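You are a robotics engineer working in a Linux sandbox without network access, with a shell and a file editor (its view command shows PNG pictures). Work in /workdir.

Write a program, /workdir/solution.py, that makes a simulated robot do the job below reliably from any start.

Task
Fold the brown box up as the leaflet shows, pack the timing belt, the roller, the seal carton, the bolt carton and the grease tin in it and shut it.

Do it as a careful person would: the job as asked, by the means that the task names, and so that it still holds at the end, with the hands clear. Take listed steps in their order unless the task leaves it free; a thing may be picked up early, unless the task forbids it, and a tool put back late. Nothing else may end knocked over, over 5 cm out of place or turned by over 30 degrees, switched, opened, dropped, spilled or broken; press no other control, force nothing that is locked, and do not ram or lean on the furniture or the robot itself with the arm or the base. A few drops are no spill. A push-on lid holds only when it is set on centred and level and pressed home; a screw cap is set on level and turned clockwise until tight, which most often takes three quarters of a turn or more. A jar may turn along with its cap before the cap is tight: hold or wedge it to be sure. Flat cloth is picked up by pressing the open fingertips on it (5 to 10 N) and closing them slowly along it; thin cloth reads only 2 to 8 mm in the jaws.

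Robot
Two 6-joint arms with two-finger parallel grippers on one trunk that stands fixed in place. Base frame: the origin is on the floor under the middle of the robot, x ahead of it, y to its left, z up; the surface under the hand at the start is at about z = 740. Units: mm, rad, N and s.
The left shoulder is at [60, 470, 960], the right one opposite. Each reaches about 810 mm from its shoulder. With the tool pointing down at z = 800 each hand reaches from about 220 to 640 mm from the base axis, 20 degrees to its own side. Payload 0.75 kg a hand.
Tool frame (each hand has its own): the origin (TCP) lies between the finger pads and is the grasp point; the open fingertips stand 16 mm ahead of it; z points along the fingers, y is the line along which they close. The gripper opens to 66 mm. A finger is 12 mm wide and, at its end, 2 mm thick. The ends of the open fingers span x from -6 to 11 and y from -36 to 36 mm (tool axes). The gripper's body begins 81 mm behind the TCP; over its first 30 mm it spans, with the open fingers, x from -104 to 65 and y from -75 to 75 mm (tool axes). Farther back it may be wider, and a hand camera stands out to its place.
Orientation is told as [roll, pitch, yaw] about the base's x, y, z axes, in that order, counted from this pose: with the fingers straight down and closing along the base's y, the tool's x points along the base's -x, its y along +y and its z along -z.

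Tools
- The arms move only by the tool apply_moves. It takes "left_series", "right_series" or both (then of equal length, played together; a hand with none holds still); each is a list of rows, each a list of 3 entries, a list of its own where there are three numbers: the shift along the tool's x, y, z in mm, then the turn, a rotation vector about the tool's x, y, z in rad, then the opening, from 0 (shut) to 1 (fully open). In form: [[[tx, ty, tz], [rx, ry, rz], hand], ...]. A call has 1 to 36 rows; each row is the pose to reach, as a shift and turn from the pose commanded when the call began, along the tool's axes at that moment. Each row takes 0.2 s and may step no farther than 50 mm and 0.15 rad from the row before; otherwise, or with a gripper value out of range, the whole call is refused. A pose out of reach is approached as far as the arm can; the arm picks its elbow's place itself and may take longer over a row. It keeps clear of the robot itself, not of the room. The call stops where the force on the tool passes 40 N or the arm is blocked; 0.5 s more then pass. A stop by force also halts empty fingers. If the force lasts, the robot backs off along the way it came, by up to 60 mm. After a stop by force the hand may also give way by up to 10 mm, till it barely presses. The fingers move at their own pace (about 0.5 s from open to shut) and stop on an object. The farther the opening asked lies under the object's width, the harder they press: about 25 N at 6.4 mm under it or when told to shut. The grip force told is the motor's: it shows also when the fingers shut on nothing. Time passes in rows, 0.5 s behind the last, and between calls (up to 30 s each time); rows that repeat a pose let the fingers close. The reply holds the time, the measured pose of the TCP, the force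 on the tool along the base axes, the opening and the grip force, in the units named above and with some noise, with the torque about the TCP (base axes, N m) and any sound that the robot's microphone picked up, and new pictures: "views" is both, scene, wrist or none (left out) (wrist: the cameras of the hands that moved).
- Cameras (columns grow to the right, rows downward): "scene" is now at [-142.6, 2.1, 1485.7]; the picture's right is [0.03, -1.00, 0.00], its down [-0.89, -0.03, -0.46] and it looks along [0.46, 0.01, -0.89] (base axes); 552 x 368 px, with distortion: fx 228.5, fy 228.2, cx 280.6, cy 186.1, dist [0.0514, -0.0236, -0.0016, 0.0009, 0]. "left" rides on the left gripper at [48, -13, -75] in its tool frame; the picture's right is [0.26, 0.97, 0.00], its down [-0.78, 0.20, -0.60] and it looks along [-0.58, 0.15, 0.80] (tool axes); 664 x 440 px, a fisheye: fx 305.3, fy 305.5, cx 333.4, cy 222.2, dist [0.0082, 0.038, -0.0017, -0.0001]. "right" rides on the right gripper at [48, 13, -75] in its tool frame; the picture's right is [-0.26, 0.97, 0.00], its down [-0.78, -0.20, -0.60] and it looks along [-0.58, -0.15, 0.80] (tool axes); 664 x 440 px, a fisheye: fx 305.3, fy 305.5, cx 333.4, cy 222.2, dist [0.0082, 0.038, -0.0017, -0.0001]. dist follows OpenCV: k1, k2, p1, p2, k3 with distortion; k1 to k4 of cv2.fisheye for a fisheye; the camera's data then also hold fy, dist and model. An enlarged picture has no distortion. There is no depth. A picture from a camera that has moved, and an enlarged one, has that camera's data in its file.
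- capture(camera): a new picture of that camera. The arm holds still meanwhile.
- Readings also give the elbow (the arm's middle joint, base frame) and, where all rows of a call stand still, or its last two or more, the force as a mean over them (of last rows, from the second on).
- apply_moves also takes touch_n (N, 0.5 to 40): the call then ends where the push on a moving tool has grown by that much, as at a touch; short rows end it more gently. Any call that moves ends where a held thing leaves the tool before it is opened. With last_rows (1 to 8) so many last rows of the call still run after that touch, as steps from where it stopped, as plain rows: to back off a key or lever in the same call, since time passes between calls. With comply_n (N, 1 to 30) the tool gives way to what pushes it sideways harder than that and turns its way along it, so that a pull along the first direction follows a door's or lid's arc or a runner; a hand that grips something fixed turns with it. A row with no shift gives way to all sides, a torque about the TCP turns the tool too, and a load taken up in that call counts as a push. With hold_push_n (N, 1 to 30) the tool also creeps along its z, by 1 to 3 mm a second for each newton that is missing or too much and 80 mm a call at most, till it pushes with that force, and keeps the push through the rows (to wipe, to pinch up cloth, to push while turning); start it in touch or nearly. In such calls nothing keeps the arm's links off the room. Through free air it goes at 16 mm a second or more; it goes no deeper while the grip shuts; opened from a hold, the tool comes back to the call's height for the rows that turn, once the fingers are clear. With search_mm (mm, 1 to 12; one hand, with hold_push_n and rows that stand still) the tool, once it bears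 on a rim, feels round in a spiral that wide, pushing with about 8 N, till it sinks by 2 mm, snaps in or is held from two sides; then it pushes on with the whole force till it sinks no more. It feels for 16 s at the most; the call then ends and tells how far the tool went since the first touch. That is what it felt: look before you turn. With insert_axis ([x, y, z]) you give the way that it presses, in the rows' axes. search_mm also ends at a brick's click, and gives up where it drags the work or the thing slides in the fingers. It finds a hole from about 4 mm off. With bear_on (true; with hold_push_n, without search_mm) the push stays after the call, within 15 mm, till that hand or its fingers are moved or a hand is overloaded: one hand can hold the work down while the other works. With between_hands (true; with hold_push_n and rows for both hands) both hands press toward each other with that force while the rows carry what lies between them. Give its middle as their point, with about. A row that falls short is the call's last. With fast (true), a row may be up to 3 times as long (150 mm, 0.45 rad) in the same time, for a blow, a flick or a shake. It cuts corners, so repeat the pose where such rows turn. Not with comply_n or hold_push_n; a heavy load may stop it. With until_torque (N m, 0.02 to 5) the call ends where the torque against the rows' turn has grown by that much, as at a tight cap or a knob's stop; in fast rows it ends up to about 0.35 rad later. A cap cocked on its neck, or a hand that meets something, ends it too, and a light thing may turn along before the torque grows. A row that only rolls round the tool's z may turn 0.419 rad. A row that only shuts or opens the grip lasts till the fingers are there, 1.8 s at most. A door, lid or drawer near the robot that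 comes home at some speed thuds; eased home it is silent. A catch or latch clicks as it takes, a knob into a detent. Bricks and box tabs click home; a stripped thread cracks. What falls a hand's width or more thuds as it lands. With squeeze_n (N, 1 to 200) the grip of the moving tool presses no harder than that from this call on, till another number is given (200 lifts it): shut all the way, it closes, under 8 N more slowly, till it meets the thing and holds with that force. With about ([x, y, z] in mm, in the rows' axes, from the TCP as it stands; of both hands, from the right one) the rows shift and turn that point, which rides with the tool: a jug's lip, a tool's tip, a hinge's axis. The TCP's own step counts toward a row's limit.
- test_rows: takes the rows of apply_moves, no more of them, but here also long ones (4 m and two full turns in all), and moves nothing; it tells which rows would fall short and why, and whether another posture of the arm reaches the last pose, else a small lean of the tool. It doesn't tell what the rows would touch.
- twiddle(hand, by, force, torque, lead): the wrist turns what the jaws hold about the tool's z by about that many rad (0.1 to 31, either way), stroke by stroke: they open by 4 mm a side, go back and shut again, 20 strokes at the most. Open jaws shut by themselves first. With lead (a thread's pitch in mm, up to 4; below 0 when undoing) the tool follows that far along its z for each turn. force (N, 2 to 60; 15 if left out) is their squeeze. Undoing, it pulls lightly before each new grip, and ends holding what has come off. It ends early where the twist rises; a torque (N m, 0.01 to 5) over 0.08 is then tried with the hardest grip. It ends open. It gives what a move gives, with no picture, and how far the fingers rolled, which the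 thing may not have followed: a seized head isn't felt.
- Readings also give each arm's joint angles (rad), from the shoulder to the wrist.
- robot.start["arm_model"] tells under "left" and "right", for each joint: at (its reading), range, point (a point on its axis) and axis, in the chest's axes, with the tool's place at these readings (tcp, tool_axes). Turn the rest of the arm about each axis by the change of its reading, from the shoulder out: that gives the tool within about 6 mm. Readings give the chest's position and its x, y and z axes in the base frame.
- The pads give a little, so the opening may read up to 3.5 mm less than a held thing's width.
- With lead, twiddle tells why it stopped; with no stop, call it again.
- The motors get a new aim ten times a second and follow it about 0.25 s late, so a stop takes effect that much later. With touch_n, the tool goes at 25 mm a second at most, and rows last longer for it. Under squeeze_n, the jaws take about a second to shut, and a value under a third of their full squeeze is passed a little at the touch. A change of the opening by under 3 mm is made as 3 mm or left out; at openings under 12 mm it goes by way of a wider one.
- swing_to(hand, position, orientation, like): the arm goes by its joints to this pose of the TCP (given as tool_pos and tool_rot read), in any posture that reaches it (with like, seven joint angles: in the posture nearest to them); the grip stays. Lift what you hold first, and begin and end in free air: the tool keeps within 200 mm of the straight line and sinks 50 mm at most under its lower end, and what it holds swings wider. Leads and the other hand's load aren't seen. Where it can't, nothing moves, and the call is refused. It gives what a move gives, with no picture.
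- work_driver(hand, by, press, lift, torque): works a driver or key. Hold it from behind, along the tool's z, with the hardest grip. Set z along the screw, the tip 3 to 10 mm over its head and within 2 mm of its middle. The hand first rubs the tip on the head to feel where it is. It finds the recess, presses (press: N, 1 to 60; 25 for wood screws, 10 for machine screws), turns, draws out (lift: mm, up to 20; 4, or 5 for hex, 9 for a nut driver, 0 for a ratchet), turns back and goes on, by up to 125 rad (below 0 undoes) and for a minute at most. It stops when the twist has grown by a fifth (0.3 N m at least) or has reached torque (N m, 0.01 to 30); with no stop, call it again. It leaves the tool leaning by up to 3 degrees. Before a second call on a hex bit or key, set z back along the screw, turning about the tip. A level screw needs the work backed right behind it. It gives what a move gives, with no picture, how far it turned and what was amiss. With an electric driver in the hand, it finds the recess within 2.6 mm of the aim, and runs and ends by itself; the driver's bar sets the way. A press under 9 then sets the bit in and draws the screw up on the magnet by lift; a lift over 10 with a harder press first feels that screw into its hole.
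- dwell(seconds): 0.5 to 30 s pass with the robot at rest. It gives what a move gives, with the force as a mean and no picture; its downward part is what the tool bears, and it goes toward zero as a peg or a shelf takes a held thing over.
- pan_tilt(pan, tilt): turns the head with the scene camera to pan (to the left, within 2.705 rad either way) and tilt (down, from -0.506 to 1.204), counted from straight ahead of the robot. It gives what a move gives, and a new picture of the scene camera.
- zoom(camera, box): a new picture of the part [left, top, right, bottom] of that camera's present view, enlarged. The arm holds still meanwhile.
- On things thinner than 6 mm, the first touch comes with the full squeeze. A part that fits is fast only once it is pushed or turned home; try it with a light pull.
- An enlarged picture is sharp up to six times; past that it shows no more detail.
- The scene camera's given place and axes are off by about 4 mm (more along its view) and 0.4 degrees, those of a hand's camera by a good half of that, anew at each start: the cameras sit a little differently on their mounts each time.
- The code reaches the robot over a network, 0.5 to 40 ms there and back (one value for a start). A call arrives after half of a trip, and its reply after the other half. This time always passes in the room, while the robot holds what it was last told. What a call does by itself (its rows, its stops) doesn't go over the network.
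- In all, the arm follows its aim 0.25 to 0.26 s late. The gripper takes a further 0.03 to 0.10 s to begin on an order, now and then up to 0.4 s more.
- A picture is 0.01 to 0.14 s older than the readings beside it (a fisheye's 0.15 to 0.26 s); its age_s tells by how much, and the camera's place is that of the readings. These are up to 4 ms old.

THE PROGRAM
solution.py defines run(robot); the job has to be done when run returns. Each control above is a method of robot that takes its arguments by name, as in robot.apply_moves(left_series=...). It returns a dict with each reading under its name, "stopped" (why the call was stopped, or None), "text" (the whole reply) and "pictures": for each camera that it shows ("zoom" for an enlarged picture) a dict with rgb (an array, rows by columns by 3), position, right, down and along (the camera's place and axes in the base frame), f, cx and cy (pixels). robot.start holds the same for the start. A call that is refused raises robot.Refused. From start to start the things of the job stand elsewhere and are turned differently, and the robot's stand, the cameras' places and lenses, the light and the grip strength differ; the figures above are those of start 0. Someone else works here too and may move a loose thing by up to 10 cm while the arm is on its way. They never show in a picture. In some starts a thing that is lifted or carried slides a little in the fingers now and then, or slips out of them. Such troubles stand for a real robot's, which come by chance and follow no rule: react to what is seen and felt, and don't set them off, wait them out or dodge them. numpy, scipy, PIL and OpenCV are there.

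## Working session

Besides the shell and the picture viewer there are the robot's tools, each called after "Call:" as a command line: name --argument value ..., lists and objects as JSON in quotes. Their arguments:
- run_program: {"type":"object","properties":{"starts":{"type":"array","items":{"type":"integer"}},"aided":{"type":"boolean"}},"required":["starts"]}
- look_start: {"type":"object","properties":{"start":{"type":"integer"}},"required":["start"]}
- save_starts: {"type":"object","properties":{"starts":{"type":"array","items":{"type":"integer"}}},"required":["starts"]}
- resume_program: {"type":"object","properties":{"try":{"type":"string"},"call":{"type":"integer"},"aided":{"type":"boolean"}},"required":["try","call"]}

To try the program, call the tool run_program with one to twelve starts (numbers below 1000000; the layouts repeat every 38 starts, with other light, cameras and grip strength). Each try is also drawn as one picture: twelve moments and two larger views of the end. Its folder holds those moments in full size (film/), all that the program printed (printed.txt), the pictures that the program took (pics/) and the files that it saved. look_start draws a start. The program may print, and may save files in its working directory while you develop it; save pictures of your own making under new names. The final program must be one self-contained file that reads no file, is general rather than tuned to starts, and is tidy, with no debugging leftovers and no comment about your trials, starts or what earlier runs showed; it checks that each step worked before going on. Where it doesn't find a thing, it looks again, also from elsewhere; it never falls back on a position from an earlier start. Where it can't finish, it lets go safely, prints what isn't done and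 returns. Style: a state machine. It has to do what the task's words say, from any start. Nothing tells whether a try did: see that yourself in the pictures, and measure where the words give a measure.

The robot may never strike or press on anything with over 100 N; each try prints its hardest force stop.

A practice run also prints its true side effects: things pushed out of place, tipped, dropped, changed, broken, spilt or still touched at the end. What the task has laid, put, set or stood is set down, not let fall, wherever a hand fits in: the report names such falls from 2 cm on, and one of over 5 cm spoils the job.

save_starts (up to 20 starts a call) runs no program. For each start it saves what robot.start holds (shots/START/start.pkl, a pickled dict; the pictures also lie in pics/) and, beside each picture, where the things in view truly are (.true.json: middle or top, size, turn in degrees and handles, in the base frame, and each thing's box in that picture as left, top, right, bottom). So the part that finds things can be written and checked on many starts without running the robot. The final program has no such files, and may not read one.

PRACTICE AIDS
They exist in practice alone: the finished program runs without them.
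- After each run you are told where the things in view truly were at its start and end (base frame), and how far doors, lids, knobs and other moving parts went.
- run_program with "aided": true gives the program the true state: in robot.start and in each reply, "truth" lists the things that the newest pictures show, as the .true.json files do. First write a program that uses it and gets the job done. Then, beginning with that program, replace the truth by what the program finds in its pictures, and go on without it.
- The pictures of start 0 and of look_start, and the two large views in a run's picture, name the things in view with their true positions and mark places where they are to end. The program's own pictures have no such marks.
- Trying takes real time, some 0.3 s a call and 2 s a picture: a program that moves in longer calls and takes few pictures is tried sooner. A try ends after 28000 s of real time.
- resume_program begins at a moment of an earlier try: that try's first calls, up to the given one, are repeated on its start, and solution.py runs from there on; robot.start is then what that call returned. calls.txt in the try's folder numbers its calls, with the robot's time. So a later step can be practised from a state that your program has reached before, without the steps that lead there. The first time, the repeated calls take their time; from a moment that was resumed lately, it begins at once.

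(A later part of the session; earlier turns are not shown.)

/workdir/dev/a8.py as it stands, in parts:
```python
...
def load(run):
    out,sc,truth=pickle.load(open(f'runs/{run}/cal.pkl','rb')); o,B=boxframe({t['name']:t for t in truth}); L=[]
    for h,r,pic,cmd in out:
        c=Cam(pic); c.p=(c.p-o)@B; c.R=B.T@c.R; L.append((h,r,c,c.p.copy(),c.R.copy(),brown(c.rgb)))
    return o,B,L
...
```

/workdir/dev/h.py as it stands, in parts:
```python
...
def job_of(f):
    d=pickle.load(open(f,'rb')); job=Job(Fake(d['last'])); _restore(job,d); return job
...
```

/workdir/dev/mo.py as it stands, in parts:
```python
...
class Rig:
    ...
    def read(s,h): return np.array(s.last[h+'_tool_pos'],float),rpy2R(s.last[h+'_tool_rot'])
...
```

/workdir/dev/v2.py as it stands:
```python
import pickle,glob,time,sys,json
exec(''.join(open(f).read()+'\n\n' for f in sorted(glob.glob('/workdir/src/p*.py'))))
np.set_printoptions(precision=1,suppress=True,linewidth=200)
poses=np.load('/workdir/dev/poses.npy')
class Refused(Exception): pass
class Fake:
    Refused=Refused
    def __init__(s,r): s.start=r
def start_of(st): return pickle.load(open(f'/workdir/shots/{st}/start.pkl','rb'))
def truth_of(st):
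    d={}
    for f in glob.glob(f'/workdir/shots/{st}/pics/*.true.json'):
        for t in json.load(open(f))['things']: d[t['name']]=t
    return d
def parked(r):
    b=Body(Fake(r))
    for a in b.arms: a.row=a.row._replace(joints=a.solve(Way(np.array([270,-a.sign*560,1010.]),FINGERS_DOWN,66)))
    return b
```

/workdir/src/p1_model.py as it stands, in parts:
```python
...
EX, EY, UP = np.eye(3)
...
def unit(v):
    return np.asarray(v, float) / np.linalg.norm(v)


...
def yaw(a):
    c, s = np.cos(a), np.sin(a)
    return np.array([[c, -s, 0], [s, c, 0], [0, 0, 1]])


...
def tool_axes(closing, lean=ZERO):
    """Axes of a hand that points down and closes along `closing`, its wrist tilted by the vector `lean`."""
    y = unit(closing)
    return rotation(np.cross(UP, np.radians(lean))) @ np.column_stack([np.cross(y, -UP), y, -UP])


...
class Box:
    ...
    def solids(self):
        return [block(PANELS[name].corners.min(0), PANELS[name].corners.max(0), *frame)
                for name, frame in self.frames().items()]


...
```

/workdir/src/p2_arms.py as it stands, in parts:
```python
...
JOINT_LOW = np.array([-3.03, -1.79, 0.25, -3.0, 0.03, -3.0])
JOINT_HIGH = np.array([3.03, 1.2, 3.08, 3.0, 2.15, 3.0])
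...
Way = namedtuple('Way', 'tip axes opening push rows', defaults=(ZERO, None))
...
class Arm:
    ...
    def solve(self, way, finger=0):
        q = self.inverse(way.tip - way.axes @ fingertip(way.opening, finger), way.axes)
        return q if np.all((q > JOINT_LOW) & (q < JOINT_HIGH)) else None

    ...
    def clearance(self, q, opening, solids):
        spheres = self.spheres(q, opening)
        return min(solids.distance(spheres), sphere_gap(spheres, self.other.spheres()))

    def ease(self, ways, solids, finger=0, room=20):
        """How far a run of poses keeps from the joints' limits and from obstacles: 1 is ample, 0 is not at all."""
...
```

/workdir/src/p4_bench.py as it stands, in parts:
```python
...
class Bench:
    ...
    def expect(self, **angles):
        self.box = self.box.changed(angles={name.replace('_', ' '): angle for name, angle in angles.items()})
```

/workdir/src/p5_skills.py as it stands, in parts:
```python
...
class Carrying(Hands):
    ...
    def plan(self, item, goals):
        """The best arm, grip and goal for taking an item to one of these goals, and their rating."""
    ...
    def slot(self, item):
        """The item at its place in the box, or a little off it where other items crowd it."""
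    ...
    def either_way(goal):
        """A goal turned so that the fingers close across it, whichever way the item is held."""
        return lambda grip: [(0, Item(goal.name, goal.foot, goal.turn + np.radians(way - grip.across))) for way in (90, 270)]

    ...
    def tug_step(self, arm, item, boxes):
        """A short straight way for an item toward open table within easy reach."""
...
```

```bash
cd /workdir && for s in 83 86; do awk '/== slide the box/,0' runs/150_start$s/printed.txt | cut -c1-190 | head -42; echo; done; awk '/== raise the lid/,0' runs/145_start82/printed.txt | cut -c1-190 | head -30
```

```text
== slide the box between the hands @call 754 t=1379
  look63[757] s q=0.99 at [407.  -55.5   0.1] err [-3.   4.9  0.4]
  drag[766] [371. -15.   0.]
  look64[769] s q=0.99 at [380.4 -23.1   0.4] err [-8.6 10.5  4.1]
== raise the lid @call 770 t=1418
  look65[771] s q=0.99 at [380.4 -22.9   0.4] err [-8.6 10.7  4. ] bw=-0/-0 l=-0/-0
  steady[776] w=2.2 fw=89 wt=94 iw=85 fs=90 ffe=90 fbe=85 nfe=90
  look66[778] s q=0.99 at [383.8 -28.7  -0.3] err [-2.4  3.3 -0.1]
  steady[783] w=2.2 fw=89 wt=94 iw=85 fs=90 ffe=90 ns=90 nfe=90 nbe=86
  look67[784] s q=0.95 at [385.  -30.5   2.4] err [-1.   2.3  3.1] bw=10/-0 l=-6/-0
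  look68[787] l q=0.97 at [383.6 -32.2   2.6] err [-1.4  0.8  3.3] bw=11/0
  look69[812] l q=0.96 at [379.2 -33.5   1.7] err [-1.4 -0.1  2.9] bw=10/0 l=-7/-0 nw=109/90
  lift_lid[819] w=26.4 fw=89 wt=94 iw=85 flap=53 ffe=90 ns=90 nfe=90 nbe=88 nw=91
  look70[821] s q=0.96 at [376.7 -26.4   1.1] err [-1.9  6.2  2. ] bw=23/20 l=-4/3 nw=109/91
  swing_lid[829] w=0.0 fw=89 wt=94 iw=85 l=11 flap=53 fwg=91 ns=90 nfe=90 nw=91
  look71[835] s q=0.80 at [ 366.1 -165.    -2.7] err [ -3.9 -23.8 -19. ] bw=38/38 l=0/-0 nw=109/90
== pack the timing belt @call 836 t=1540
  look72[837] s q=0.97 at [ 365.6 -165.2   -2.8] err [ -4.4 -24.  -19. ] nw=109/90
  spot sK timing belt [ 403.9 -460.1  740. ] [-1.1  3.9 -0.7]
  plan[838] ('timing belt', 1.0, 'right', (270, 0), array([ 314. , -155.7,  743. ]))
  spot rK timing belt [ 400.7 -458.9  740. ] [-4.3  5.1 -1.3]
  look73[856] s q=0.97 at [ 365.5 -165.2   -2.8] err [-2.1  4.2  0.5] nw=109/90
  spot sK timing belt [ 311.8 -149.6  743. ] [-5.2  3.4  1.9]
== pack the roller @call 858 t=1568
  look74[859] s q=0.97 at [ 365.5 -165.2   -2.8] err [-2.1  4.2  0.4] nw=109/90
  spot sK roller [ 339.5 -359.8  740. ] [ -1.5   4.2 -42. ]
  plan[860] ('roller', 1.0, 'right', (90, 0), array([ 427. , -197.3,  743. ]))
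  spot rK roller [ 339.5 -360.8  740. ] [ -1.5   3.2 -42. ]
  look75[878] s q=0.97 at [ 365.5 -165.2   -2.8] err [-2.3  4.2  0.3] nw=109/90
  spot sK roller [ 429.  -195.3  743. ] [ -3.    4.7 -40. ]
== pack the seal carton @call 880 t=1596
  look76[881] s q=0.97 at [ 365.5 -165.2   -2.8] err [-2.3  4.2  0.3] nw=109/90
  spot sK seal carton [462.1 389.  740. ] [-6.9  4.   1.6]
  plan[882] ('seal carton', 0, None, None, None)
  plan[882] ('seal carton', np.float64(0.96), 'left', (90, 0), array([460., 410., 740.]))
  spot lK seal carton [461.7 391.1 740. ] [-7.3  6.1  0.9]
  look77[898] s q=0.97 at [ 365.5 -165.2   -2.8] err [-2.3  4.2  0.3] nw=109/90
  spot sK seal carton [461.9 408.8 740. ] [-7.1  3.8 -0.1]
  plan[899] ('seal carton', 0, None, None, None)
  plan[899] ('seal carton', np.float64(0.96), 'left', (90, 0), array([460., 430., 740.]))
  spot lK seal carton [461.4 410.9 740. ] [-7.6  5.9 -0.3]
  look78[915] s q=0.97 at [ 365.5 -165.2   -2.8] err [-2.3  4.2  0.3] nw=109/90

== slide the box between the hands @call 668 t=1258
  look59[671] s q=0.99 at [404.7 -57.6   0.5] err [0.1 1.2 0.5]
  drag[682] [371. -15.   0.]
  look60[685] s q=0.99 at [381.3 -19.8   0.7] err [-4.9  8.4  3.8]
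== raise the lid @call 686 t=1300
  look61[687] s q=0.99 at [381.2 -20.    0.7] err [-5.   8.2  3.8] bw=1/-0 l=-1/-0
  steady[692] w=2.2 fw=89 wt=94 iw=85 fs=90 ffe=90 fbe=89 nfe=90
  look62[694] s q=0.99 at [382.9 -24.8   0.4] err [-0.1  0.2  0.4]
  steady[699] w=2.2 fw=89 wt=94 iw=85 fs=90 ffe=90 ns=91 nfe=90 nbe=88
  look63[700] s q=0.94 at [384.5 -26.7   3.2] err [ 3.1 -0.5  3.3] bw=10/-0 l=-4/-0
  look64[703] l q=0.96 at [386.1 -29.3   4.5] err [ 5.5 -3.1  4.6] bw=12/0
  look65[728] l q=0.96 at [378.4 -34.4   3. ] err [ 3.6 -6.8  4.3] bw=11/0 nw=112/93
   NOTE[732] stopped in row 3 (left hand): the held thing left the tool lift_lid:1559 raise_lid:2146
  lift_lid[737] w=26.0 fw=89 wt=94 iw=85 ffe=90 ns=90 nfe=90 nbe=89 nw=90
  anchor[738] left err [ 0.7 -0.2  4.7] -> [-0.5 -0.6  5.6] other [-14.3   1.3  -0.2] -> [-14.4   1.3  -0.2] F [-0.  0. -1.] -> [-0. -1. -1.] w 26.0 dt 0.8 _anchor:2306 travel:545 park:1205
  look66[740] s q=0.96 at [369.8 -22.8   3.8] err [ 0.8 -1.   2. ] bw=9/0 l=-5/-0 fwg=83/90 nw=112/90
  look67[743] l q=0.98 at [369.3 -23.1   4. ] err [ 0.5 -1.5  2.4] bw=9/0 fwg=83/90 nw=111/90
  look68[768] l q=0.97 at [368.3 -22.5   4.4] err [ 1.1 -1.9  2.3] bw=9/0 l=-6/-0 fwg=83/90 nw=106/90
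  lift_lid[775] w=26.4 fw=89 wt=94 iw=85 flap=52 ffe=90 ns=90 nfe=90 nbe=89 nw=93
  look69[777] s q=0.96 at [368.1 -18.4   4. ] err [0.7 1.8 1.8] bw=22/19 l=-5/5 fwg=81/90 nw=106/93
  swing_lid[785] w=0.0 fw=89 wt=94 iw=85 l=10 flap=52 fwg=90 ns=90 nfe=90 nw=93
  anchor[789] right err [1.7 2.8 9.7] -> [1.1 2.  8.8] other [-0.7  0.5  2.7] -> [-0.7  1.4  2.6] F [-0.  0. -2.] -> [-0.  0. -2.] w 14.3 dt 0.7 _anchor:2306 travel:545 park:1205
  look70[792] s q=0.81 at [ 366.3 -142.7   -0.9] err [  0.7 -25.1 -17.4] bw=38/38 l=1/-0 fwg=82/90 nw=106/93
== pack the timing belt @call 793 t=1485
  look71[794] s q=0.99 at [ 365.6 -142.7   -1.1] err [ -0.  -25.1 -17.6] nw=106/93
  spot sK timing belt [ 648.8 -444.1  740. ] [0.8 3.9 0.9]
  plan[795] ('timing belt', np.float64(0.48), 'right', (90, -20), array([ 313.7, -134.7,  743. ]))
  spot rK timing belt [ 652.7 -438.8  740. ] [4.7 9.2 0.7]
   NOTE[803] stopped in row 3 (right hand): the held thing left the tool shift:527 carry:1789 pack:2117
Failed to pack the timing belt: a part slipped out of the fingers.
  anchor[806] right err [ 4.  -0.7  8.6] -> [ 2.9 -0.6  6.7] other [-0.1  1.5  6. ] -> [0.1 1.7 6.2] F [ 2. -0. -1.] -> [ 1.  1. -0.] w 0.0 dt 0.7 _anchor:2306 travel:545 park:1205
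== pack the timing belt @call 808 t=1510
  look72[809] s q=0.99 at [ 365.6 -142.7   -1.1] err [0.4 0.9 0.5] nw=106/93
  spot sK timing belt [ 659.1 -430.8  740. ] [0.1 4.2 0.4]
  plan[810] ('timing belt', np.float64(0.29), 'right', (90, -10), array([ 313.8, -134.7,  743. ]))
  spot rK timing belt [ 663.7 -426.9  740. ] [4.7 8.1 0.2]
   NOTE[818] stopped in row 3 (right hand): the held thing left the tool shift:527 carry:1789 pack:2117
Failed to pack the timing belt: a part slipped out of the fingers.
  anchor[821] right err [2.1 0.3 8.9] -> [ 2.9  1.2 13.6] other [1.1 1.2 8.5] -> [1.1 1.2 8.6] F [ 1. -0. -0.] -> [ 1. -0. -0.] w 0.0 dt 0.8 _anchor:2306 travel:545 park:1205
== pack the timing belt @call 823 t=1535
  look73[824] s q=0.99 at [ 365.6 -142.7   -1.2] err [0.4 0.9 0.5] nw=106/93
  spot sK timing belt [ 669.  -424.7  740. ] [ 0.   6.3 -1.4]

== raise the lid @call 832 t=1581
  look73[833] s q=0.99 at [378.7 -15.9   0.3] err [-1.7  1.5  0.1] bw=1/0 l=-1/-0
  anchor[834] right err [-0.9  0.6  6.2] -> [-1.   0.6  5.8] other [-0.7  0.6  3.5] -> [-0.9  0.6  3.4] F [3. 0. 1.] -> [ 2. -0.  1.] w 65.9 dt 0.9 _anchor:2289 travel:545 approach:1191
  steady[839] w=2.9 fw=89 wt=93 iw=86 fs=89 ffe=90 fbe=88 ns=90 nfe=90
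  look74[841] s q=0.98 at [381.  -17.4   0.4] err [-1.4  1.2  0.2]
  steady[846] w=2.7 fw=89 wt=93 iw=86 fs=90 ffe=90 ns=89 nfe=90 nbe=89
  look75[847] s q=0.98 at [378.2 -18.5  -0. ] err [-1.4  1.3  0.1] bw=1/0 l=-1/-0
  look76[850] l q=0.98 at [378.1 -19.2   0.2] err [-0.7  0.8  0.3]
  look77[875] l q=0.99 at [374.7 -19.2  -0.1] err [-1.5  1.4  0.1] nw=92/92
  lift_lid[882] w=26.2 fw=89 wt=93 iw=86 flap=51 ffe=90 ns=89 nfe=90 nbe=90 nw=90
  look78[884] s q=0.99 at [373.2 -19.2   0.2] err [-1.6  1.   0.2] bw=17/16 l=5/14
  swing_lid[892] w=0.0 fw=89 wt=93 iw=86 l=21 flap=51 fwg=88 ns=89 nfe=90 nw=90
  look79[897] s q=0.98 at [371.8 -19.2  -0. ] err [-1.4  1.2  0.1] bw=37/37 l=8/8
== shut the box @call 898 t=1699
  look80[899] s q=0.99 at [371.9 -19.2  -0.1] err [-1.3  1.2  0.1] bw=37/37 l=8/8
  swing_lid[910] w=0.0 bw=90 l=69 flap=51 fs=90 fbe=90 fwg=88 ns=90 nbe=90 nw=90
  look81[911] s q=0.99 at [372.  -19.3  -0. ] err [-1.2  1.1  0.1] l=69/69
  tuck_flap[931] w=48.0 fw=89 wt=93 iw=86 bw=87 l=93 flap=87 ffe=90 fbe=89 nbe=89
  look82[935] s q=0.99 at [372.2 -21.6   0.2] err [-1.   1.   0.6] l=90/93 flap=66/87
The box is folded, packed and shut.
final 
                                                                                                                                                                                              
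```

```bash
cd /workdir && awk '/== pack the timing/,0' runs/150_start86/printed.txt | grep -E "plan|spot r|NOTE|Failed" | cut -c1-150 | head -50; awk '$1>=794 && $1<=806' runs/150_start86/moves.txt | cut -d'#' -f1 | cut -c1-190; grep -E "timing belt" runs/145_start48/printed.txt | cut -c1-150
```

```text
  plan[795] ('timing belt', np.float64(0.48), 'right', (90, -20), array([ 313.7, -134.7,  743. ]))
  spot rK timing belt [ 652.7 -438.8  740. ] [4.7 9.2 0.7]
   NOTE[803] stopped in row 3 (right hand): the held thing left the tool shift:527 carry:1789 pack:2117
Failed to pack the timing belt: a part slipped out of the fingers.
  plan[810] ('timing belt', np.float64(0.29), 'right', (90, -10), array([ 313.8, -134.7,  743. ]))
  spot rK timing belt [ 663.7 -426.9  740. ] [4.7 8.1 0.2]
   NOTE[818] stopped in row 3 (right hand): the held thing left the tool shift:527 carry:1789 pack:2117
Failed to pack the timing belt: a part slipped out of the fingers.
  plan[825] ('timing belt', 0, None, None, None)
  plan[825] ('timing belt', 0, None, None, None)
  plan[833] ('timing belt', 0, None, None, None)
  plan[833] ('timing belt', 0, None, None, None)
  plan[841] ('timing belt', 0, None, None, None)
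  plan[841] ('timing belt', 0, None, None, None)
  plan[849] ('timing belt', 0, None, None, None)
  plan[849] ('timing belt', 0, None, None, None)
  plan[857] ('timing belt', 0, None, None, None)
  plan[857] ('timing belt', 0, None, None, None)
  plan[865] ('timing belt', 0, None, None, None)
  plan[865] ('timing belt', 0, None, None, None)
  plan[873] ('timing belt', np.float64(0.03), 'right', (90, -10), array([ 313.7, -134.5,  743. ]))
  plan[873] ('timing belt', 0, None, None, None)
Failed to pack the timing belt: the timing belt does not get into the box.
  plan[882] ('timing belt', np.float64(0.08), 'right', (90, -10), array([ 313.7, -134.5,  743. ]))
  plan[882] ('timing belt', np.float64(0.05), 'right', (90, -10), array([ 500., -460.,  740.]))
  plan[890] ('timing belt', np.float64(0.14), 'right', (90, -10), array([ 313.7, -134.5,  743. ]))
  spot rK timing belt [ 666.8 -427.9  740. ] [10.8  8.1 -6.9]
Failed to pack the timing belt: a pose is out of the right hand's reach.
  plan[897] ('timing belt', np.float64(0.14), 'right', (90, -10), array([ 313.7, -134.6,  743. ]))
  spot rK timing belt [ 662.7 -428.7  740. ] [ 6.7  7.3 -1.4]
Failed to pack the timing belt: a pose is out of the right hand's reach.
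  plan[905] ('timing belt', np.float64(0.14), 'right', (90, -10), array([ 313.7, -134.6,  743. ]))
  spot rK timing belt [ 662.6 -428.2  740. ] [ 6.6  7.8 -1.4]
Failed to pack the timing belt: a pose is out of the right hand's reach.
  plan[914] ('timing belt', np.float64(0.14), 'right', (90, -10), array([ 313.7, -134.5,  743. ]))
  spot rK timing belt [ 662.8 -428.8  740. ] [6.8 7.2 0.1]
Failed to pack the timing belt: a pose is out of the right hand's reach.
  plan[923] ('timing belt', np.float64(0.14), 'right', (90, -10), array([ 313.7, -134.5,  743. ]))
  spot rK timing belt [ 666.9 -427.3  740. ] [10.9  8.7 -7. ]
Failed to pack the timing belt: a pose is out of the right hand's reach.
  plan[930] ('timing belt', np.float64(0.14), 'right', (90, -10), array([ 313.7, -134.5,  743. ]))
  spot rK timing belt [ 667.8 -427.1  740. ] [11.8  8.9 -8.1]
Failed to pack the timing belt: a pose is out of the right hand's reach.
796 travel:551 pick:1749 carry:1786 | r* at [ 644. -434.   84.] err [-0.7  0.1  1.4] push [0. 0. 0.] F [-7. -1. -0.] w 66.0/66 g 0 
797 wait:554 wrist:1050 pick:1750 | r* at [ 644. -434.   84.] err [-0.4  0.1  1.5] push [0. 0. 0.] F [-6. -1.  0.] w 66.0/66 g 0 
798 descend:560 pick:1762 carry:1786 | r* at [ 653. -440.   55.] err [0.  0.3 0.8] push [0. 0. 0.] F [-6. -1.  0.] w 56.1/57 g 0 
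799 descend:560 pick:1762 carry:1786 | r* at [ 653. -440.   39.] err [ 0.  -0.9  1.3] push [0. 0. 0.] F [-1.  0.  0.] w 56.1/57 g 0 
800 descend:560 pick:1762 carry:1786 | r* at [ 653. -439.   27.] err [-1.6 -1.6 -0.5] push [0. 0. 0.] F [-3. -0.  1.] w 56.1/57 g 0 
801 descend:560 pick:1762 carry:1786 | r* at [ 655. -439.   16.] err [-0.  -1.   0.1] push [0. 0. 0.] F [-7. -1.  1.] w 56.1/57 g 0 
802 pick:1763 carry:1786 pack:2117 | r* at [ 654. -439.   10.] err [ 1.8 -0.3  1.2] push [0. 0. 0.] F [1. 0. 4.] w 40.5/0 g 33 
804 halted:627 shift:527 carry:1789 | l* at [280. 500. 280.] err [-0.1  1.4  5.8] push [0. 0. 0.] F [ 2.  0. -1.] w 66.0/66 g 0 
804 shift:527 carry:1789 pack:2117 | r* at [ 655. -439.   83.] err [ 0.1 -0.1 -3. ] push [0. 0. 0.] F [3. 1. 1.] w 0.0/0 g 26 
805 withdraw:1216 recover:1929 | r* at [ 653. -433.  100.] err [ 4.  -0.7  8.6] push [0. 0. 0.] F [ 2.  0. -2.] w 0.0/0 g 26 
== pack the timing belt @call 707 t=1316
  spot sK timing belt [ 650.  -444.5  740. ] [2.  3.5 1. ]
  plan[709] ('timing belt', np.float64(0.48), 'right', (90, -20), array([329.2, -12.9, 743. ]))
  spot rK timing belt [ 652.5 -436.9  740. ] [ 4.5 11.1  0.3]
  spot sK timing belt [325.5  -9.  743. ] [-3.5  1.   1.1]
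```

```bash
cd /workdir && awk '$1>=821 && $1<=832' runs/150_start83/moves.txt | cut -d'#' -f1 | cut -c1-230; grep -E "^Failed|NOTE.*stopped" runs/150_start90/printed.txt | cut -c1-150 | uniq -c | head
```

```text
822 travel:551 swing_lid:1579 raise_lid:2151 | l* at [370. 312.  51.] err [-0.7  0.5 -2.3] push [0. 0. 0.] F [-1.  0.  1.] w 0.0/0 g 17 | r  at [282. -65.  32.] err [-11.6   1.8  -1.8] push [ -5.   0. -12.] F [1. 0. 5.] w 2.2/0 g 
823 swing_lid:1580 raise_lid:2151 | l* at [371. 262.  51.] err [-0.6 -0.3 -2.1] push [0. 0. 0.] F [-2.  1.  2.] w 0.0/0 g 16 | r  at [282. -65.  32.] err [-11.7   1.8  -1.8] push [ -5.   0. -12.] F [1. 0. 6.] w 2.2/0 g 15 
824 swing_lid:1582 raise_lid:2151 | l* at [372. 234. 107.] err [ 0.9 -1.8  1. ] push [ 0. -1.  1.] F [-1.  1. -3.] w 0.0/0 g 16 | r  at [282. -65.  32.] err [-11.7   1.8  -1.8] push [ -5.   0. -12.] F [-0. -0.  6.] w 2.2/0 g 15 
825 swing_lid:1582 raise_lid:2151 | l* at [373. 178. 164.] err [ 1.3 -1.5  2. ] push [ 0. -1.  0.] F [ 0.  0. -3.] w 0.0/0 g 17 | r  at [282. -65.  32.] err [-11.8   1.8  -1.8] push [ -5.   0. -12.] F [ 0. -1.  5.] w 2.2/0 g 15 
826 swing_lid:1582 raise_lid:2151 | l* at [374. 130. 188.] err [ 1.2 -0.9  0.7] push [ 0. -1.  0.] F [-3.  3.  1.] w 0.0/0 g 17 | r  at [282. -65.  32.] err [-11.9   1.8  -1.8] push [ -5.   0. -12.] F [-0. -1.  7.] w 2.2/0 g 14 
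827 swing_lid:1582 raise_lid:2151 | l* at [375.  83. 188.] err [-0.2 -1.8  1.2] push [ 0. -1.  0.] F [-3.  3. -1.] w 0.0/0 g 17 | r  at [282. -65.  32.] err [-11.9   1.8  -1.8] push [ -5.   0. -12.] F [ 2. -0.  6.] w 2.2/0 g 15 
828 swing_lid:1582 raise_lid:2151 | l* at [375.  44. 178.] err [-0.6 -1.3  1.2] push [ 0. -1. -0.] F [-2.  4.  0.] w 0.0/0 g 16 | r  at [282. -65.  32.] err [-11.9   1.8  -1.8] push [ -5.   0. -12.] F [ 2. -1.  6.] w 2.2/0 g 14 
829 wait:554 swing_lid:1585 raise_lid:2151 | l* at [375.  44. 178.] err [ 0.4 -1.9  1.3] push [ 0. -1. -0.] F [-2.  4.  0.] w 0.0/0 g 17 | r  at [282. -65.  32.] err [-11.9   1.7  -1.9] push [ -5.   0. -12.] F [ 1. -1.  6.] w 2.2/
830 withdraw:1216 raise_lid:2152 | l  at [375.  44. 178.] err [-0.3 -2.7  1.5] push [ 0. -1. -0.] F [-1.  2.  1.] w 0.0/0 g 16 | r* at [264. -96.  90.] err [2.2 2.5 1.3] push [0. 0. 0.] F [ 2.  2. -2.] w 14.2/14 g 0 
831 raise_lid:2153 | l* at [371. 273. 114.] err [ 1.2 -1.5  0.3] push [0. 0. 0.] F [ 2. -1. -1.] w 0.0/0 g 17 
832 travel:551 park:1205 raise_lid:2155 | l* at [280. 500. 280.] err [-0.1  0.   1.4] push [0. 0. 0.] F [ 0.  0. -2.] w 65.9/66 g 0 
      3 Failed to pack the seal carton: the seal carton does not get into the box.
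      1    NOTE[1250] stopped in row 1 (left hand): the held thing left the tool descend:560 set_down:1778 carry:1790
      1 Failed to pack the seal carton: a part slipped out of the fingers.
      4 Failed to pack the seal carton: the seal carton does not get into the box.
      1    NOTE[1746] stopped in row 2 (left hand): the held thing left the tool shift:527 carry:1789 put_aside:1872
      1 Failed to pack the seal carton: a part slipped out of the fingers.
```

```bash
cd /workdir && awk '$1>=825 && $1<=842' runs/150_start86/moves.txt | cut -d'#' -f1 | cut -c1-170; awk '/== pack the timing belt @call 823/,0' runs/150_start86/printed.txt | grep -E "spot|tug" | head -16 | cut -c1-120; cat dev/pv.sh; ls runs/150_start86/pics | tail -32 | tr '\n' ' '
```

```text
826 travel:551 approach:1191 tug:1845 | r* at [ 669. -425.   73.] err [-0.9  1.8 -0.1] push [0. 0. 0.] F [-5. -1.  1.] w 19.8/20 g 0 
827 descend:560 tug:1846 put_aside:1874 | r* at [ 669. -425.   66.] err [0.3 2.  2. ] push [0. 0. 0.] F [-0.  1.  2.] w 19.8/20 g 0 
828 descend:560 tug:1846 put_aside:1874 | r* at [ 669. -426.   36.] err [-0.1  1.5  0.8] push [0. 0. 0.] F [-0. -0.  2.] w 19.8/20 g 0 
829 tug:1847 put_aside:1874 pack:2120 | r* at [ 591. -471.   27.] err [ -5.2  -3.3 -10.3] push [-2. -1. -6.] F [ 5.  0. -2.] w 19.8/20 g 0 
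830 lift_off:1198 tug:1849 put_aside:1874 | r* at [ 586. -475.   80.] err [ 0.3  0.2 -1.2] push [0. 0. 0.] F [-1.  1. -2.] w 19.8/20 g 0 
831 travel:551 park:1205 put_aside:1875 | r* at [ 280. -500.  280.] err [0.1 1.  3.1] push [0. 0. 0.] F [ 2. -0.  1.] w 66.0/66 g 0 
834 travel:551 approach:1191 tug:1845 | r* at [ 668. -426.   73.] err [-0.8 -0.8  1.3] push [0. 0. 0.] F [-6. -0.  0.] w 20.0/20 g 0 
835 descend:560 tug:1846 put_aside:1874 | r* at [ 668. -426.   66.] err [ 0.8 -0.6  2.3] push [0. 0. 0.] F [ 0. -0.  1.] w 20.0/20 g 0 
836 descend:560 tug:1846 put_aside:1874 | r* at [ 667. -425.   36.] err [ 1.7 -0.6  1.9] push [0. 0. 0.] F [ 1. -0.  1.] w 20.0/20 g 0 
837 tug:1847 put_aside:1874 pack:2120 | r* at [ 588. -470.   26.] err [ -5.8  -3.5 -10.2] push [-2. -1. -6.] F [ 6.  0. -3.] w 20.0/20 g 0 
838 lift_off:1198 tug:1849 put_aside:1874 | r* at [ 582. -474.   80.] err [-0.5  0.5 -1.1] push [0. 0. 0.] F [ 0. -0. -2.] w 20.0/20 g 0 
839 travel:551 park:1205 put_aside:1875 | r* at [ 280. -500.  280.] err [-0.3 -0.8  2.1] push [0. 0. 0.] F [ 2. -1.  1.] w 66.0/66 g 0 
842 travel:551 approach:1191 tug:1845 | r* at [ 666. -426.   73.] err [ 1.3 -0.4  1.3] push [0. 0. 0.] F [-6. -0.  2.] w 19.6/20 g 0 
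  spot sK timing belt [ 669.  -424.7  740. ] [ 0.   6.3 -1.4]
  tug[830] [ 669.  -424.7  740. ]
  spot sK timing belt [ 667.6 -425.8  740. ] [-0.4  6.2 -1.5]
  tug[838] [ 667.6 -425.8  740. ]
  spot sK timing belt [ 665.9 -426.4  740. ] [-0.1  6.6 -0.9]
  tug[846] [ 665.9 -426.4  740. ]
  spot sK timing belt [ 665.1 -426.6  740. ] [ 0.1  6.4 -2.1]
  tug[854] [ 665.1 -426.6  740. ]
  spot sK timing belt [ 663.5 -427.   740. ] [ 0.5  7.  -2.2]
  tug[862] [ 663.5 -427.   740. ]
  spot sK timing belt [ 661.9 -427.7  740. ] [-0.1  6.3 -1.3]
  tug[870] [ 661.9 -427.7  740. ]
  spot sK timing belt [ 658.9 -428.9  740. ] [-0.1  6.1 -0.9]
  tug[878] [ 658.9 -428.9  740. ]
  spot sK timing belt [ 657.3 -429.6  740. ] [-0.7  6.4 -0.4]
  tug[887] [ 657.3 -429.6  740. ]
cut -c1-200 /workdir/runs/$1*/printed.txt | grep -v "  look" | grep -v "^ *$" | sed 's/np.float64//g; s/array//g' | uniq -c | sed 's/^ *1 //' | head -${2:-80}
955_right.json 955_right.png 959_zoom.json 959_zoom.png 960_zoom.json 960_zoom.png 962_right.json 962_right.png 967_zoom.json 967_zoom.png 968_zoom.json 968_zoom.png 970_right.json 970_right.png 976_zoom.json 976_zoom.png 977_zoom.json 977_zoom.png 979_right.json 979_right.png 985_zoom.json 985_zoom.png 986_zoom.json 986_zoom.png 988_right.json 988_right.png 993_zoom.json 993_zoom.png 994_zoom.json 994_zoom.png 996_right.json 996_right.png 
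```

```bash
cd /workdir && python3 -c "
from PIL import Image
a=Image.open('runs/150_start86/pics/996_right.png'); b=Image.open('runs/150_start86/pics/994_zoom.png')
o=Image.new('RGB',(a.width+b.width,max(a.height,b.height))); o.paste(a,(0,0)); o.paste(b,(a.width,0)); o.save('dev/o.png')"; grep -h "  tug" runs/1[34]*/printed.txt | wc -l; grep -c "  tug" runs/14[0-5]*/printed.txt | grep -v ":0"
```

```text
22
runs/141_start50/printed.txt:2
runs/141_start52/printed.txt:2
runs/141_start88/printed.txt:2
runs/145_start77/printed.txt:1
```

View /workdir/dev/o.png

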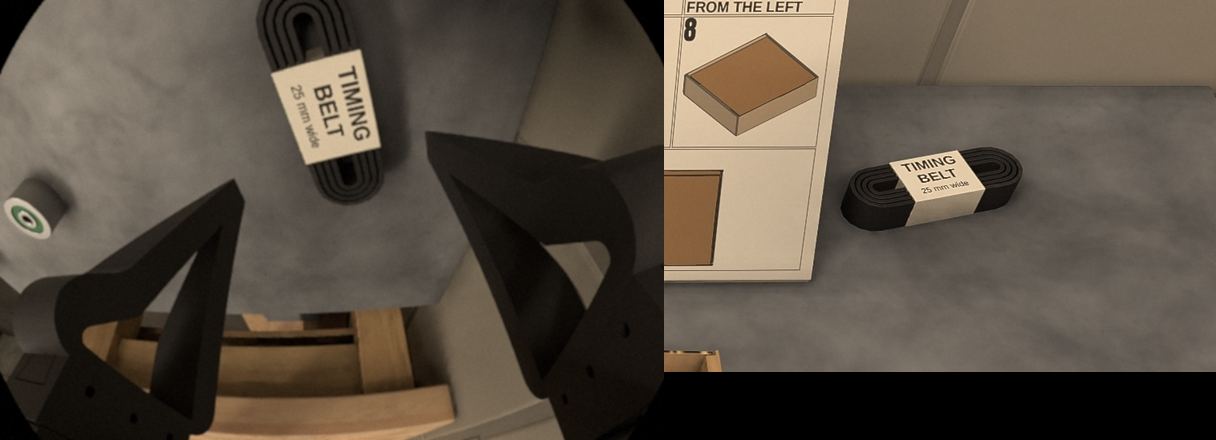

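```bash
cd /workdir && cat dev/dry.py | head -40; ls runs/150_start86/st_1[5-7]*; grep -n "def ease" -A16 src/p2_arms.py; grep -n "def solve" -A34 src/p2_arms.py
```

```text
exec(open('/workdir/dev/h.py').read())
import copy
STAT = {}
def _play(s, plans, **o):
    for arm, rows in plans.items():
        sol = JOB.bench.solids()
        for r in rows[::2] + rows[-1:]:
            q = r.joints
            lim = min(*(q - JOINT_LOW), *(JOINT_HIGH - q)); c = arm.clearance(q, r.opening, sol)
            STAT['lim'] = min(STAT.get('lim', 9), lim); STAT['clear'] = min(STAT.get('clear', 999), c)
            if r.order is not None: STAT['olim'] = min(STAT.get('olim', 9), min(*(r.order - JOINT_LOW), *(JOINT_HIGH - r.order)))
        arm.row = rows[-1]
    return True
Body.play = _play
Arm.joints = lambda s: s.row.joints if hasattr(s, 'row') else np.zeros(6)
Arm.width = property(lambda s: getattr(s, 'forced', None) or (s.row.opening if hasattr(s, 'row') else 66))
Arm.force = property(lambda s: -s.row.push * 1.6)
Bench.look = lambda s, *a, **k: None
def fresh(x, y, turn, foot=684, middle=50, **angles):
    global JOB
    JOB = job = job_of(sorted(glob.glob('/workdir/runs/100_start12/st_*.pkl'), key=lambda f: float(f.split('st_')[1].split('_')[0]))[2])
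    b = job.bench; b.items = {}; b.leaflet = np.array([foot, middle])
    b.furniture = [*OWN_BODY, block((0, -215, 0), (60, 215, 310), pitch(np.radians(26)), np.array([foot, middle, TABLE])),
        block((foot + 40, middle - 215, TABLE), (foot + 300, middle + 215, TABLE + 80)), block((foot + 260, -1500, 0), (1500, 1500, 2000)), block((0, -1500, 0), (1500, -620, 970))]
    b.box = Box(x, y, turn); b.expect(**angles); STAT.clear()
    return job
def trial(f, *a, **k):
    job = fresh(*a, **k)
    try: f(job)
    except Trouble as t:
        import traceback
        return 'X:' + '/'.join(fr.name for fr in traceback.extract_tb(t.__traceback__)[2:4])[:14]
    return f"{STAT['lim']:.2f},{STAT['clear']:.0f}"
def side(end):
    def f(j):
        j.hold(j.left, (0,55), EX, 40, OPEN, 26); fl = j.side_flap(end)
        j.peer(j.right, -80); j.pinch(j.right, fl, 0, 10); j.peer(j.right, -80); j.pinch(j.right, fl, 18, 16); j.peer(j.right, -80); j.sweep(j.right, fl, 26, 158)
    return f
def table(f, xs, foot=684, variants=((-60, 0), (-75, 0.05), (-75, -0.05), (-45, 0.05), (-45, -0.05)), **angles):
    for x in xs: print(x, *[f'{trial(f, x, y, t, foot, **angles):>17}' for y, t in variants], flush=True)
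runs/150_start86/st_1510.0_279.pkl
runs/150_start86/st_1535.0_280.pkl
runs/150_start86/st_1643.2_280.pkl
runs/150_start86/st_1674.1_279.pkl
runs/150_start86/st_1691.9_279.pkl
runs/150_start86/st_1710.8_279.pkl
runs/150_start86/st_1729.6_278.pkl
runs/150_start86/st_1745.0_280.pkl
168:    def ease(self, ways, solids, finger=0, room=20):
169-        """How far a run of poses keeps from the joints' limits and from obstacles: 1 is ample, 0 is not at all."""
170-        limits, free, before = 1.0, 1.0, None
171-        for way in ways:
172-            q = self.solve(way, finger)
173-            if q is None or (before is not None and np.abs(q - before).max() > 2):
174-                return -9.0
175-            limits = min(limits, min(*(q - JOINT_LOW), *(JOINT_HIGH - q), q[2] - JOINT_LOW[2] - 0.15) / 0.3)
176-            free, before = min(free, self.clearance(q, way.opening, solids) / room), q
177-        return 0.9 * min(limits, free) + 0.1 * max(limits, free)
178-
179-    def between(self, a, b, fine=1):
180-        stride = np.linalg.norm(self.forward(a)[0] - self.forward(b)[0])
181-        return np.linspace(a, b, 1 + int(np.ceil(fine * max(1, np.abs(b - a).sum() / 0.2, stride / 35))))[1:]
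182-
183-    def route(self, goal, opening, solids, margin):
184-        """Joint angles to pass on a free way to `goal`, found by growing a tree from each end."""
66:    def solve(self, way, finger=0):
67-        q = self.inverse(way.tip - way.axes @ fingertip(way.opening, finger), way.axes)
68-        return q if np.all((q > JOINT_LOW) & (q < JOINT_HIGH)) else None
69-
70-    def jacobian(self, q):
71-        place, axes, elbow, wrist = self.forward(q)
72-        swing = yaw(self.sign * q[0])
73-        forearm = swing @ pitch(q[1] + q[2])
74-        joint_axes = np.array([self.sign * UP, swing[:, 1], swing[:, 1], self.sign * forearm[:, 2],
75-                               (forearm @ yaw(self.sign * q[3]))[:, 1], self.sign * axes[:, 2]])
76-        levers = place - np.array([self.shoulder, self.shoulder, elbow, wrist, wrist, wrist])
77-        return np.c_[np.cross(joint_axes, levers) / 1000, joint_axes].T
78-
79-    def spheres(self, q=None, opening=None):
80-        """Spheres (x, y, z, radius) that cover the hand, what it carries and the arm."""
81-        place, axes, elbow, wrist = self.forward(self.row.joints if q is None else q)
82-        finger = FINGER_SPHERES + (0, (self.row.opening if opening is None else opening) / 2, 0, 0)
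83-        hand = np.vstack([finger, finger * (1, -1, 1, 1), HAND_SPHERES, self.load])
84-        hand[:, :3] = hand[:, :3] @ axes.T + place
85-        links = np.vstack([np.linspace(wrist, elbow, 7)[1:], np.linspace(elbow, self.shoulder, 7)[1:4]])
86-        return np.vstack([hand, np.c_[links, np.full(len(links), 38)]])
87-
88-    # ---- readings
89-
90-    @property
91-    def other(self):
92-        return self.body.left if self is self.body.right else self.body.right
93-
94-    @property
95-    def width(self):
96-        return min(OPEN, self.body.last[f'{self.name}_grip_width'])
97-
98-    @property
99-    def squeeze(self):
100-        return self.body.last[f'{self.name}_grasp_force']
```

```bash
cd /workdir && cat dev/h.py | head -30; cat > /tmp/t1.py <<'EOF'
exec(open('/workdir/dev/h.py').read())
job = job_of('/workdir/runs/150_start86/st_1535.0_280.pkl'); b = job.bench; arm = job.right
item = b.items['timing belt']; item.foot = np.array([669,-424.7,740.]); item.turn=np.radians(-76)
print(b.leaflet, item.foot, np.degrees(item.turn))
step = job.tug_step(arm, item, [b.box]); print(step)
inward = unit((arm.shoulder - item.foot) * (1, 1, 0))
behind = unit(step) * (22 + 1 / np.abs(2 * unit(step) @ yaw(item.turn) / item.size).max())
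for closing, lean in product(np.outer((1, -1), np.cross(UP, inward)), (0, 20, 35, 43, 50, 58)):
    out=[]
    for hooked in (1,0):
        tip = item.foot + (item.size[2] + 5 * np.sin(np.radians(lean))) * UP - hooked * (behind + 13 * UP)
        start = Way(tip, tool_axes(closing, lean * inward), 20); end = start._replace(tip=tip + step + 10 * hooked * unit(step))
        q = arm.solve(start)
        out.append((round(arm.ease([start,end], b.solids()),2), q is not None and (q.round(2), round(arm.clearance(q,20,b.solids())))))
    print(closing.round(1), lean, out)
print(JOINT_LOW, JOINT_HIGH)
EOF
python3 /tmp/t1.py
```

```text
exec(open('/workdir/dev/v2.py').read())
from PIL import Image
_d=open('/workdir/dev/dbg.py').read()
_N=[0]; _SEEN={}
exec(_d[_d.index('def _restore'):_d.index('_attempt0 =')])
def job_of(f):
    d=pickle.load(open(f,'rb')); job=Job(Fake(d['last'])); _restore(job,d); return job
def pic(run,n):
    f=glob.glob(f'/workdir/runs/{run}*/pics/{n}_*.png')[0]
    d=json.load(open(f[:-3]+'json')); d['rgb']=np.array(Image.open(f).convert('RGB')); return d
def zview(job,run,n): return View(pic(run,n),job.bench.errors['scene'],job.body.arms)
def load_look(run,k):
    d=pickle.load(open(glob.glob(f'/workdir/runs/{run}*/look{k:03d}.pkl')[0],'rb')); views=[]
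    for x in d['views']:
        v=View.__new__(View); v.nearest=0; v.__dict__.update(x); v.rgb=cv2.imdecode(x['rgb'],1); v.free=np.float32(cv2.imdecode(x['free'],0))
        v.arm=None if x['name']=='scene' else type('A',(),dict(sign=1 if x['name']=='right' else -1,name=x['name']))()
        v.colours=cv2.GaussianBlur(v.rgb.astype(np.float32),(0,0),0.6); v.colours/=v.table_colour(); views.append(v)
    d['views']=views; d['box']=Box(*d['got'][0],d['got'][1]); d['before']=Box(*d['place'],d['angles']); return d
def overlay(v,box,size=(660,440)):
    im=cv2.resize(v.rgb,None,fx=2,fy=2,interpolation=cv2.INTER_CUBIC)
    if box:
        for c in box.corners():
            for p in v.pixels(c): 
                if np.abs(p).max()<2000: cv2.circle(im,tuple(np.int32(p*2+.5).tolist()),2,(0,255,0),-1)
    return cv2.resize(im,size,interpolation=cv2.INTER_AREA)
def wview(f):
    d=json.load(open(f[:-3]+'json')); rgb=np.array(Image.open(f).convert('RGB')); v=View.__new__(View); v.nearest=0; name='right' if 'right' in f else 'left'
    v.arm=type('A',(),dict(sign=1 if name=='right' else -1,name=name))(); v.name=name; v.rgb=rgb
    v.focal=np.array([d['f'],d['fy']]); v.centre=np.array([d['cx'],d['cy']]); v.lens=d['dist']; v.place=np.array(d['position']); v.axes=np.column_stack([d['right'],d['down'],d['along']])
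    free=np.zeros(rgb.shape[:2],np.float32); cv2.circle(free, tuple(v.centre.astype(int).tolist()), int(1.05 * v.focal[0]), 1, -1)Traceback (most recent call last):
  File "/tmp/t1.py", line 3, in <module>
    item = b.items['timing belt']; item.foot = np.array([669,-424.7,740.]); item.turn=np.radians(-76)
           ~~~~~~~^^^^^^^^^^^^^^^
KeyError: 'timing belt'
```

```bash
cd /workdir && sed -i "s/item = b.items\['timing belt'\]; item.foot = np.array(\[669,-424.7,740.\]); item.turn=np.radians(-76)/item = Item('timing belt', np.array([669,-424.7,740.]), np.radians(-76))/" /tmp/t1.py && python3 /tmp/t1.py
```

```text
[ 574. -121.] [ 669.  -424.7  740. ] -76.0
[-77.9 -45.    0. ]
[ 0.1 -1.   0. ] 0 [(-9.0, False), (-9.0, False)]
[ 0.1 -1.   0. ] 20 [(-9.0, False), (-9.0, False)]
[ 0.1 -1.   0. ] 35 [(-9.0, False), (-9.0, False)]
[ 0.1 -1.   0. ] 43 [(-9.0, (array([ 0.1,  0.9,  1.4, -0.2,  0.1, -2.9]), -6)), (-9.0, False)]
[ 0.1 -1.   0. ] 50 [(-9.0, (array([ 0.1,  0.9,  1.5, -2.8,  0.1, -0.3]), -5)), (-9.0, False)]
[ 0.1 -1.   0. ] 58 [(-9.0, False), (-9.0, False)]
[-0.1  1.  -0. ] 0 [(-9.0, False), (-9.0, False)]
[-0.1  1.  -0. ] 20 [(np.float64(-0.38), (array([ 0.1,  1.1,  0.8, -0. ,  0.9,  0. ]), -9)), (np.float64(0.68), (array([ 0.1,  0.9,  1.1, -0. ,  0.8,  0. ]), 13))]
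[-0.1  1.  -0. ] 35 [(np.float64(-0.3), (array([ 0.1,  0.9,  1.2, -0.1,  0.4,  0.1]), -7)), (np.float64(0.33), (array([ 0.1,  0.8,  1.5, -0. ,  0.3,  0. ]), 18))]
[-0.1  1.  -0. ] 43 [(-9.0, (array([ 0.1,  0.9,  1.4, -0.2,  0.2,  0.2]), -7)), (-9.0, (array([ 0.1,  0.8,  1.6, -0. ,  0.1,  0. ]), 21))]
[-0.1  1.  -0. ] 50 [(-9.0, (array([ 0.1,  0.9,  1.4, -2.7,  0.1,  2.7]), -6)), (-9.0, False)]
[-0.1  1.  -0. ] 58 [(-9.0, False), (-9.0, False)]
[-3.  -1.8  0.2 -3.   0.  -3. ] [3.  1.2 3.1 3.  2.1 3. ]
```

```bash
cd /workdir && for d in runs/1[2-5]*_start*; do n=$(grep -c "^Failed.*slipped" $d/printed.txt); [ $n -gt 0 ] && echo "$(basename $d): $(grep -E 'NOTE.*left the tool' $d/printed.txt | grep -E 'carry' | sed -E 's/.*NOTE\[([0-9]+)\] stopped in row ([0-9]+) \((.)[a-z]* hand\).*tool ([a-z_]+):.*/\1\3:\4\2/' | tr '\n' ' ') $(grep '^Failed.*slipped' $d/printed.txt | sed -E 's/Failed to (.*):.*/\1/' | awk '{print $NF}' | tr '\n' ' ')"; done
```

```text
121_start13: 712r:shift3 793l:travel7  belt carton 
121_start23: 716r:travel4 731r:travel8  roller roller 
121_start9: 866l:travel1  carton 
125_start39: 781l:shift3  carton 
125_start40: 788l:travel4  carton 
125_start56: 839l:shift3  carton 
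125_start63: 242l:travel19  in 
136_start39: 778l:shift3  carton 
136_start53: 821l:shift3  tin 
141_start40: 807l:shift3  carton 
141_start51: 704r:shift4 743r:travel11  belt roller 
145_start59: 99l:travel1  side 
145_start82: 803l:shift3  tin 
150_start84: 805r:travel1 946l:travel12 1631l:travel17  roller carton carton 
150_start86: 803r:shift3 818r:shift3  belt belt 
150_start89: 960l:shift2 1336l:shift2 1697l:descend1  carton carton carton 
150_start90: 1250l:descend1 1746l:shift2  carton carton 
```

```bash
cd /workdir && cat > /tmp/t2.py <<'EOF'
exec(open('/workdir/dev/h.py').read())
import multiprocessing as mp
def one(d):
    out=[]
    for f in sorted(glob.glob(d+'/st_*.pkl'), key=lambda f: float(f.split('st_')[1].split('_')[0])):
        st=pickle.load(open(f,'rb'))
        if not st['todo'][0].startswith('pack'): continue
        name=st['todo'][0][9:]
        job=job_of(f); b=job.bench
        if name not in b.items: continue
        item=b.items[name]; r=[]
        for ang in (dict(),dict(back_wall=39,lid=4)):
            b.expect(**ang)
            p=job.plan(item, job.either_way(job.slot(item)))
            r.append(f"{p[0]:.2f}{p[1].name[0] if p[1] else '-'}{p[2].lean if p[2] else 0:+d}")
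        out.append(name[:4]+' '+'>'.join(r))
    return d[-7:]+' '+' | '.join(out)
with mp.Pool(6) as p:
    for l in p.map(one, sorted(glob.glob('/workdir/runs/145_start*'))): print(l)
EOF
time python3 /tmp/t2.py; nproc
```

```text
start48 timi 0.48r-20>0.48r-20 | roll 0.90r+20>0.90r+20 | seal 0.37l+30>0.37l+30 | bolt 0.85l+30>0.85l+30 | grea 0.20l-40>0.20l-40
start57 timi 1.00r+0>1.00r+0 | roll 0.91r+10>0.91r+10 | seal 0.95l+10>0.95l+10 | bolt 0.85l+30>0.85l+30 | grea 0.81l+30>0.81l+30
start58 timi 0.95r+10>0.95r+10 | roll 0.91r+10>0.91r+10 | seal 0.95l+10>0.95l+10 | bolt 0.84l+30>0.84l+30 | grea 0.48l-40>0.48l-40
start59 timi 0.91r+10>0.91r+10 | roll 0.90r+20>0.90r+20 | seal 0.95l+10>0.95l+10 | bolt 0.74l+20>0.74l+20 | grea 0.32l-40>0.32l-40
start62 timi 1.00r+0>1.00r+0 | roll 0.91r+10>0.91r+10 | seal 0.95l+10>0.95l+10 | bolt 0.73l+20>0.73l+20 | bolt 0.68l-20>0.68l-20 | grea 0.81l+30>0.81l+30
start76 timi 1.00r+0>1.00r+0 | roll 0.80r-40>0.80r-40 | seal 0.95l+10>0.95l+10 | bolt 0.85l+30>0.85l+30 | grea 0.80l+30>0.80l+30
start77 timi 1.00r+0>1.00r+0 | roll 0.91r+10>0.91r+10 | seal 0.95l+10>0.95l+10 | bolt 0.00-+0>0.00-+0 | grea 0.80l+30>0.80l+30
start78 timi 1.00r+0>1.00r+0 | roll 0.92r+10>0.92r+10 | seal 0.95l+10>0.95l+10 | bolt 0.85l+30>0.85l+30 | grea 0.81l+30>0.81l+30
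start79 timi 1.00r+0>1.00r+0 | timi 1.00r+0>1.00r+0 | roll 0.93r+10>0.93r+10 | seal 0.68l+30>0.68l+30 | bolt 0.84l+30>0.84l+30 | grea 0.79l+30>0.79l+30
start80 timi 0.88r+20>0.88r+20 | roll 0.92r+10>0.92r+10 | seal 0.95l+10>0.95l+10 | bolt 0.85l+30>0.85l+30 | grea 0.80l+30>0.80l+30
start81 timi 1.00r+0>1.00r+0 | roll 0.94r+10>0.94r+10 | seal 0.95l+10>0.95l+10 | bolt 0.85l+30>0.85l+30 | grea 0.80l+30>0.80l+30
start82 timi 1.00r+0>1.00r+0 | roll 0.90r+20>0.90r+20 | seal 0.95l+10>0.95l+10 | bolt 0.60l+30>0.60l+30 | grea 0.85l+30>0.85l+30
2
real	0m7.228s
user	0m13.868s
sys	0m0.199s
```

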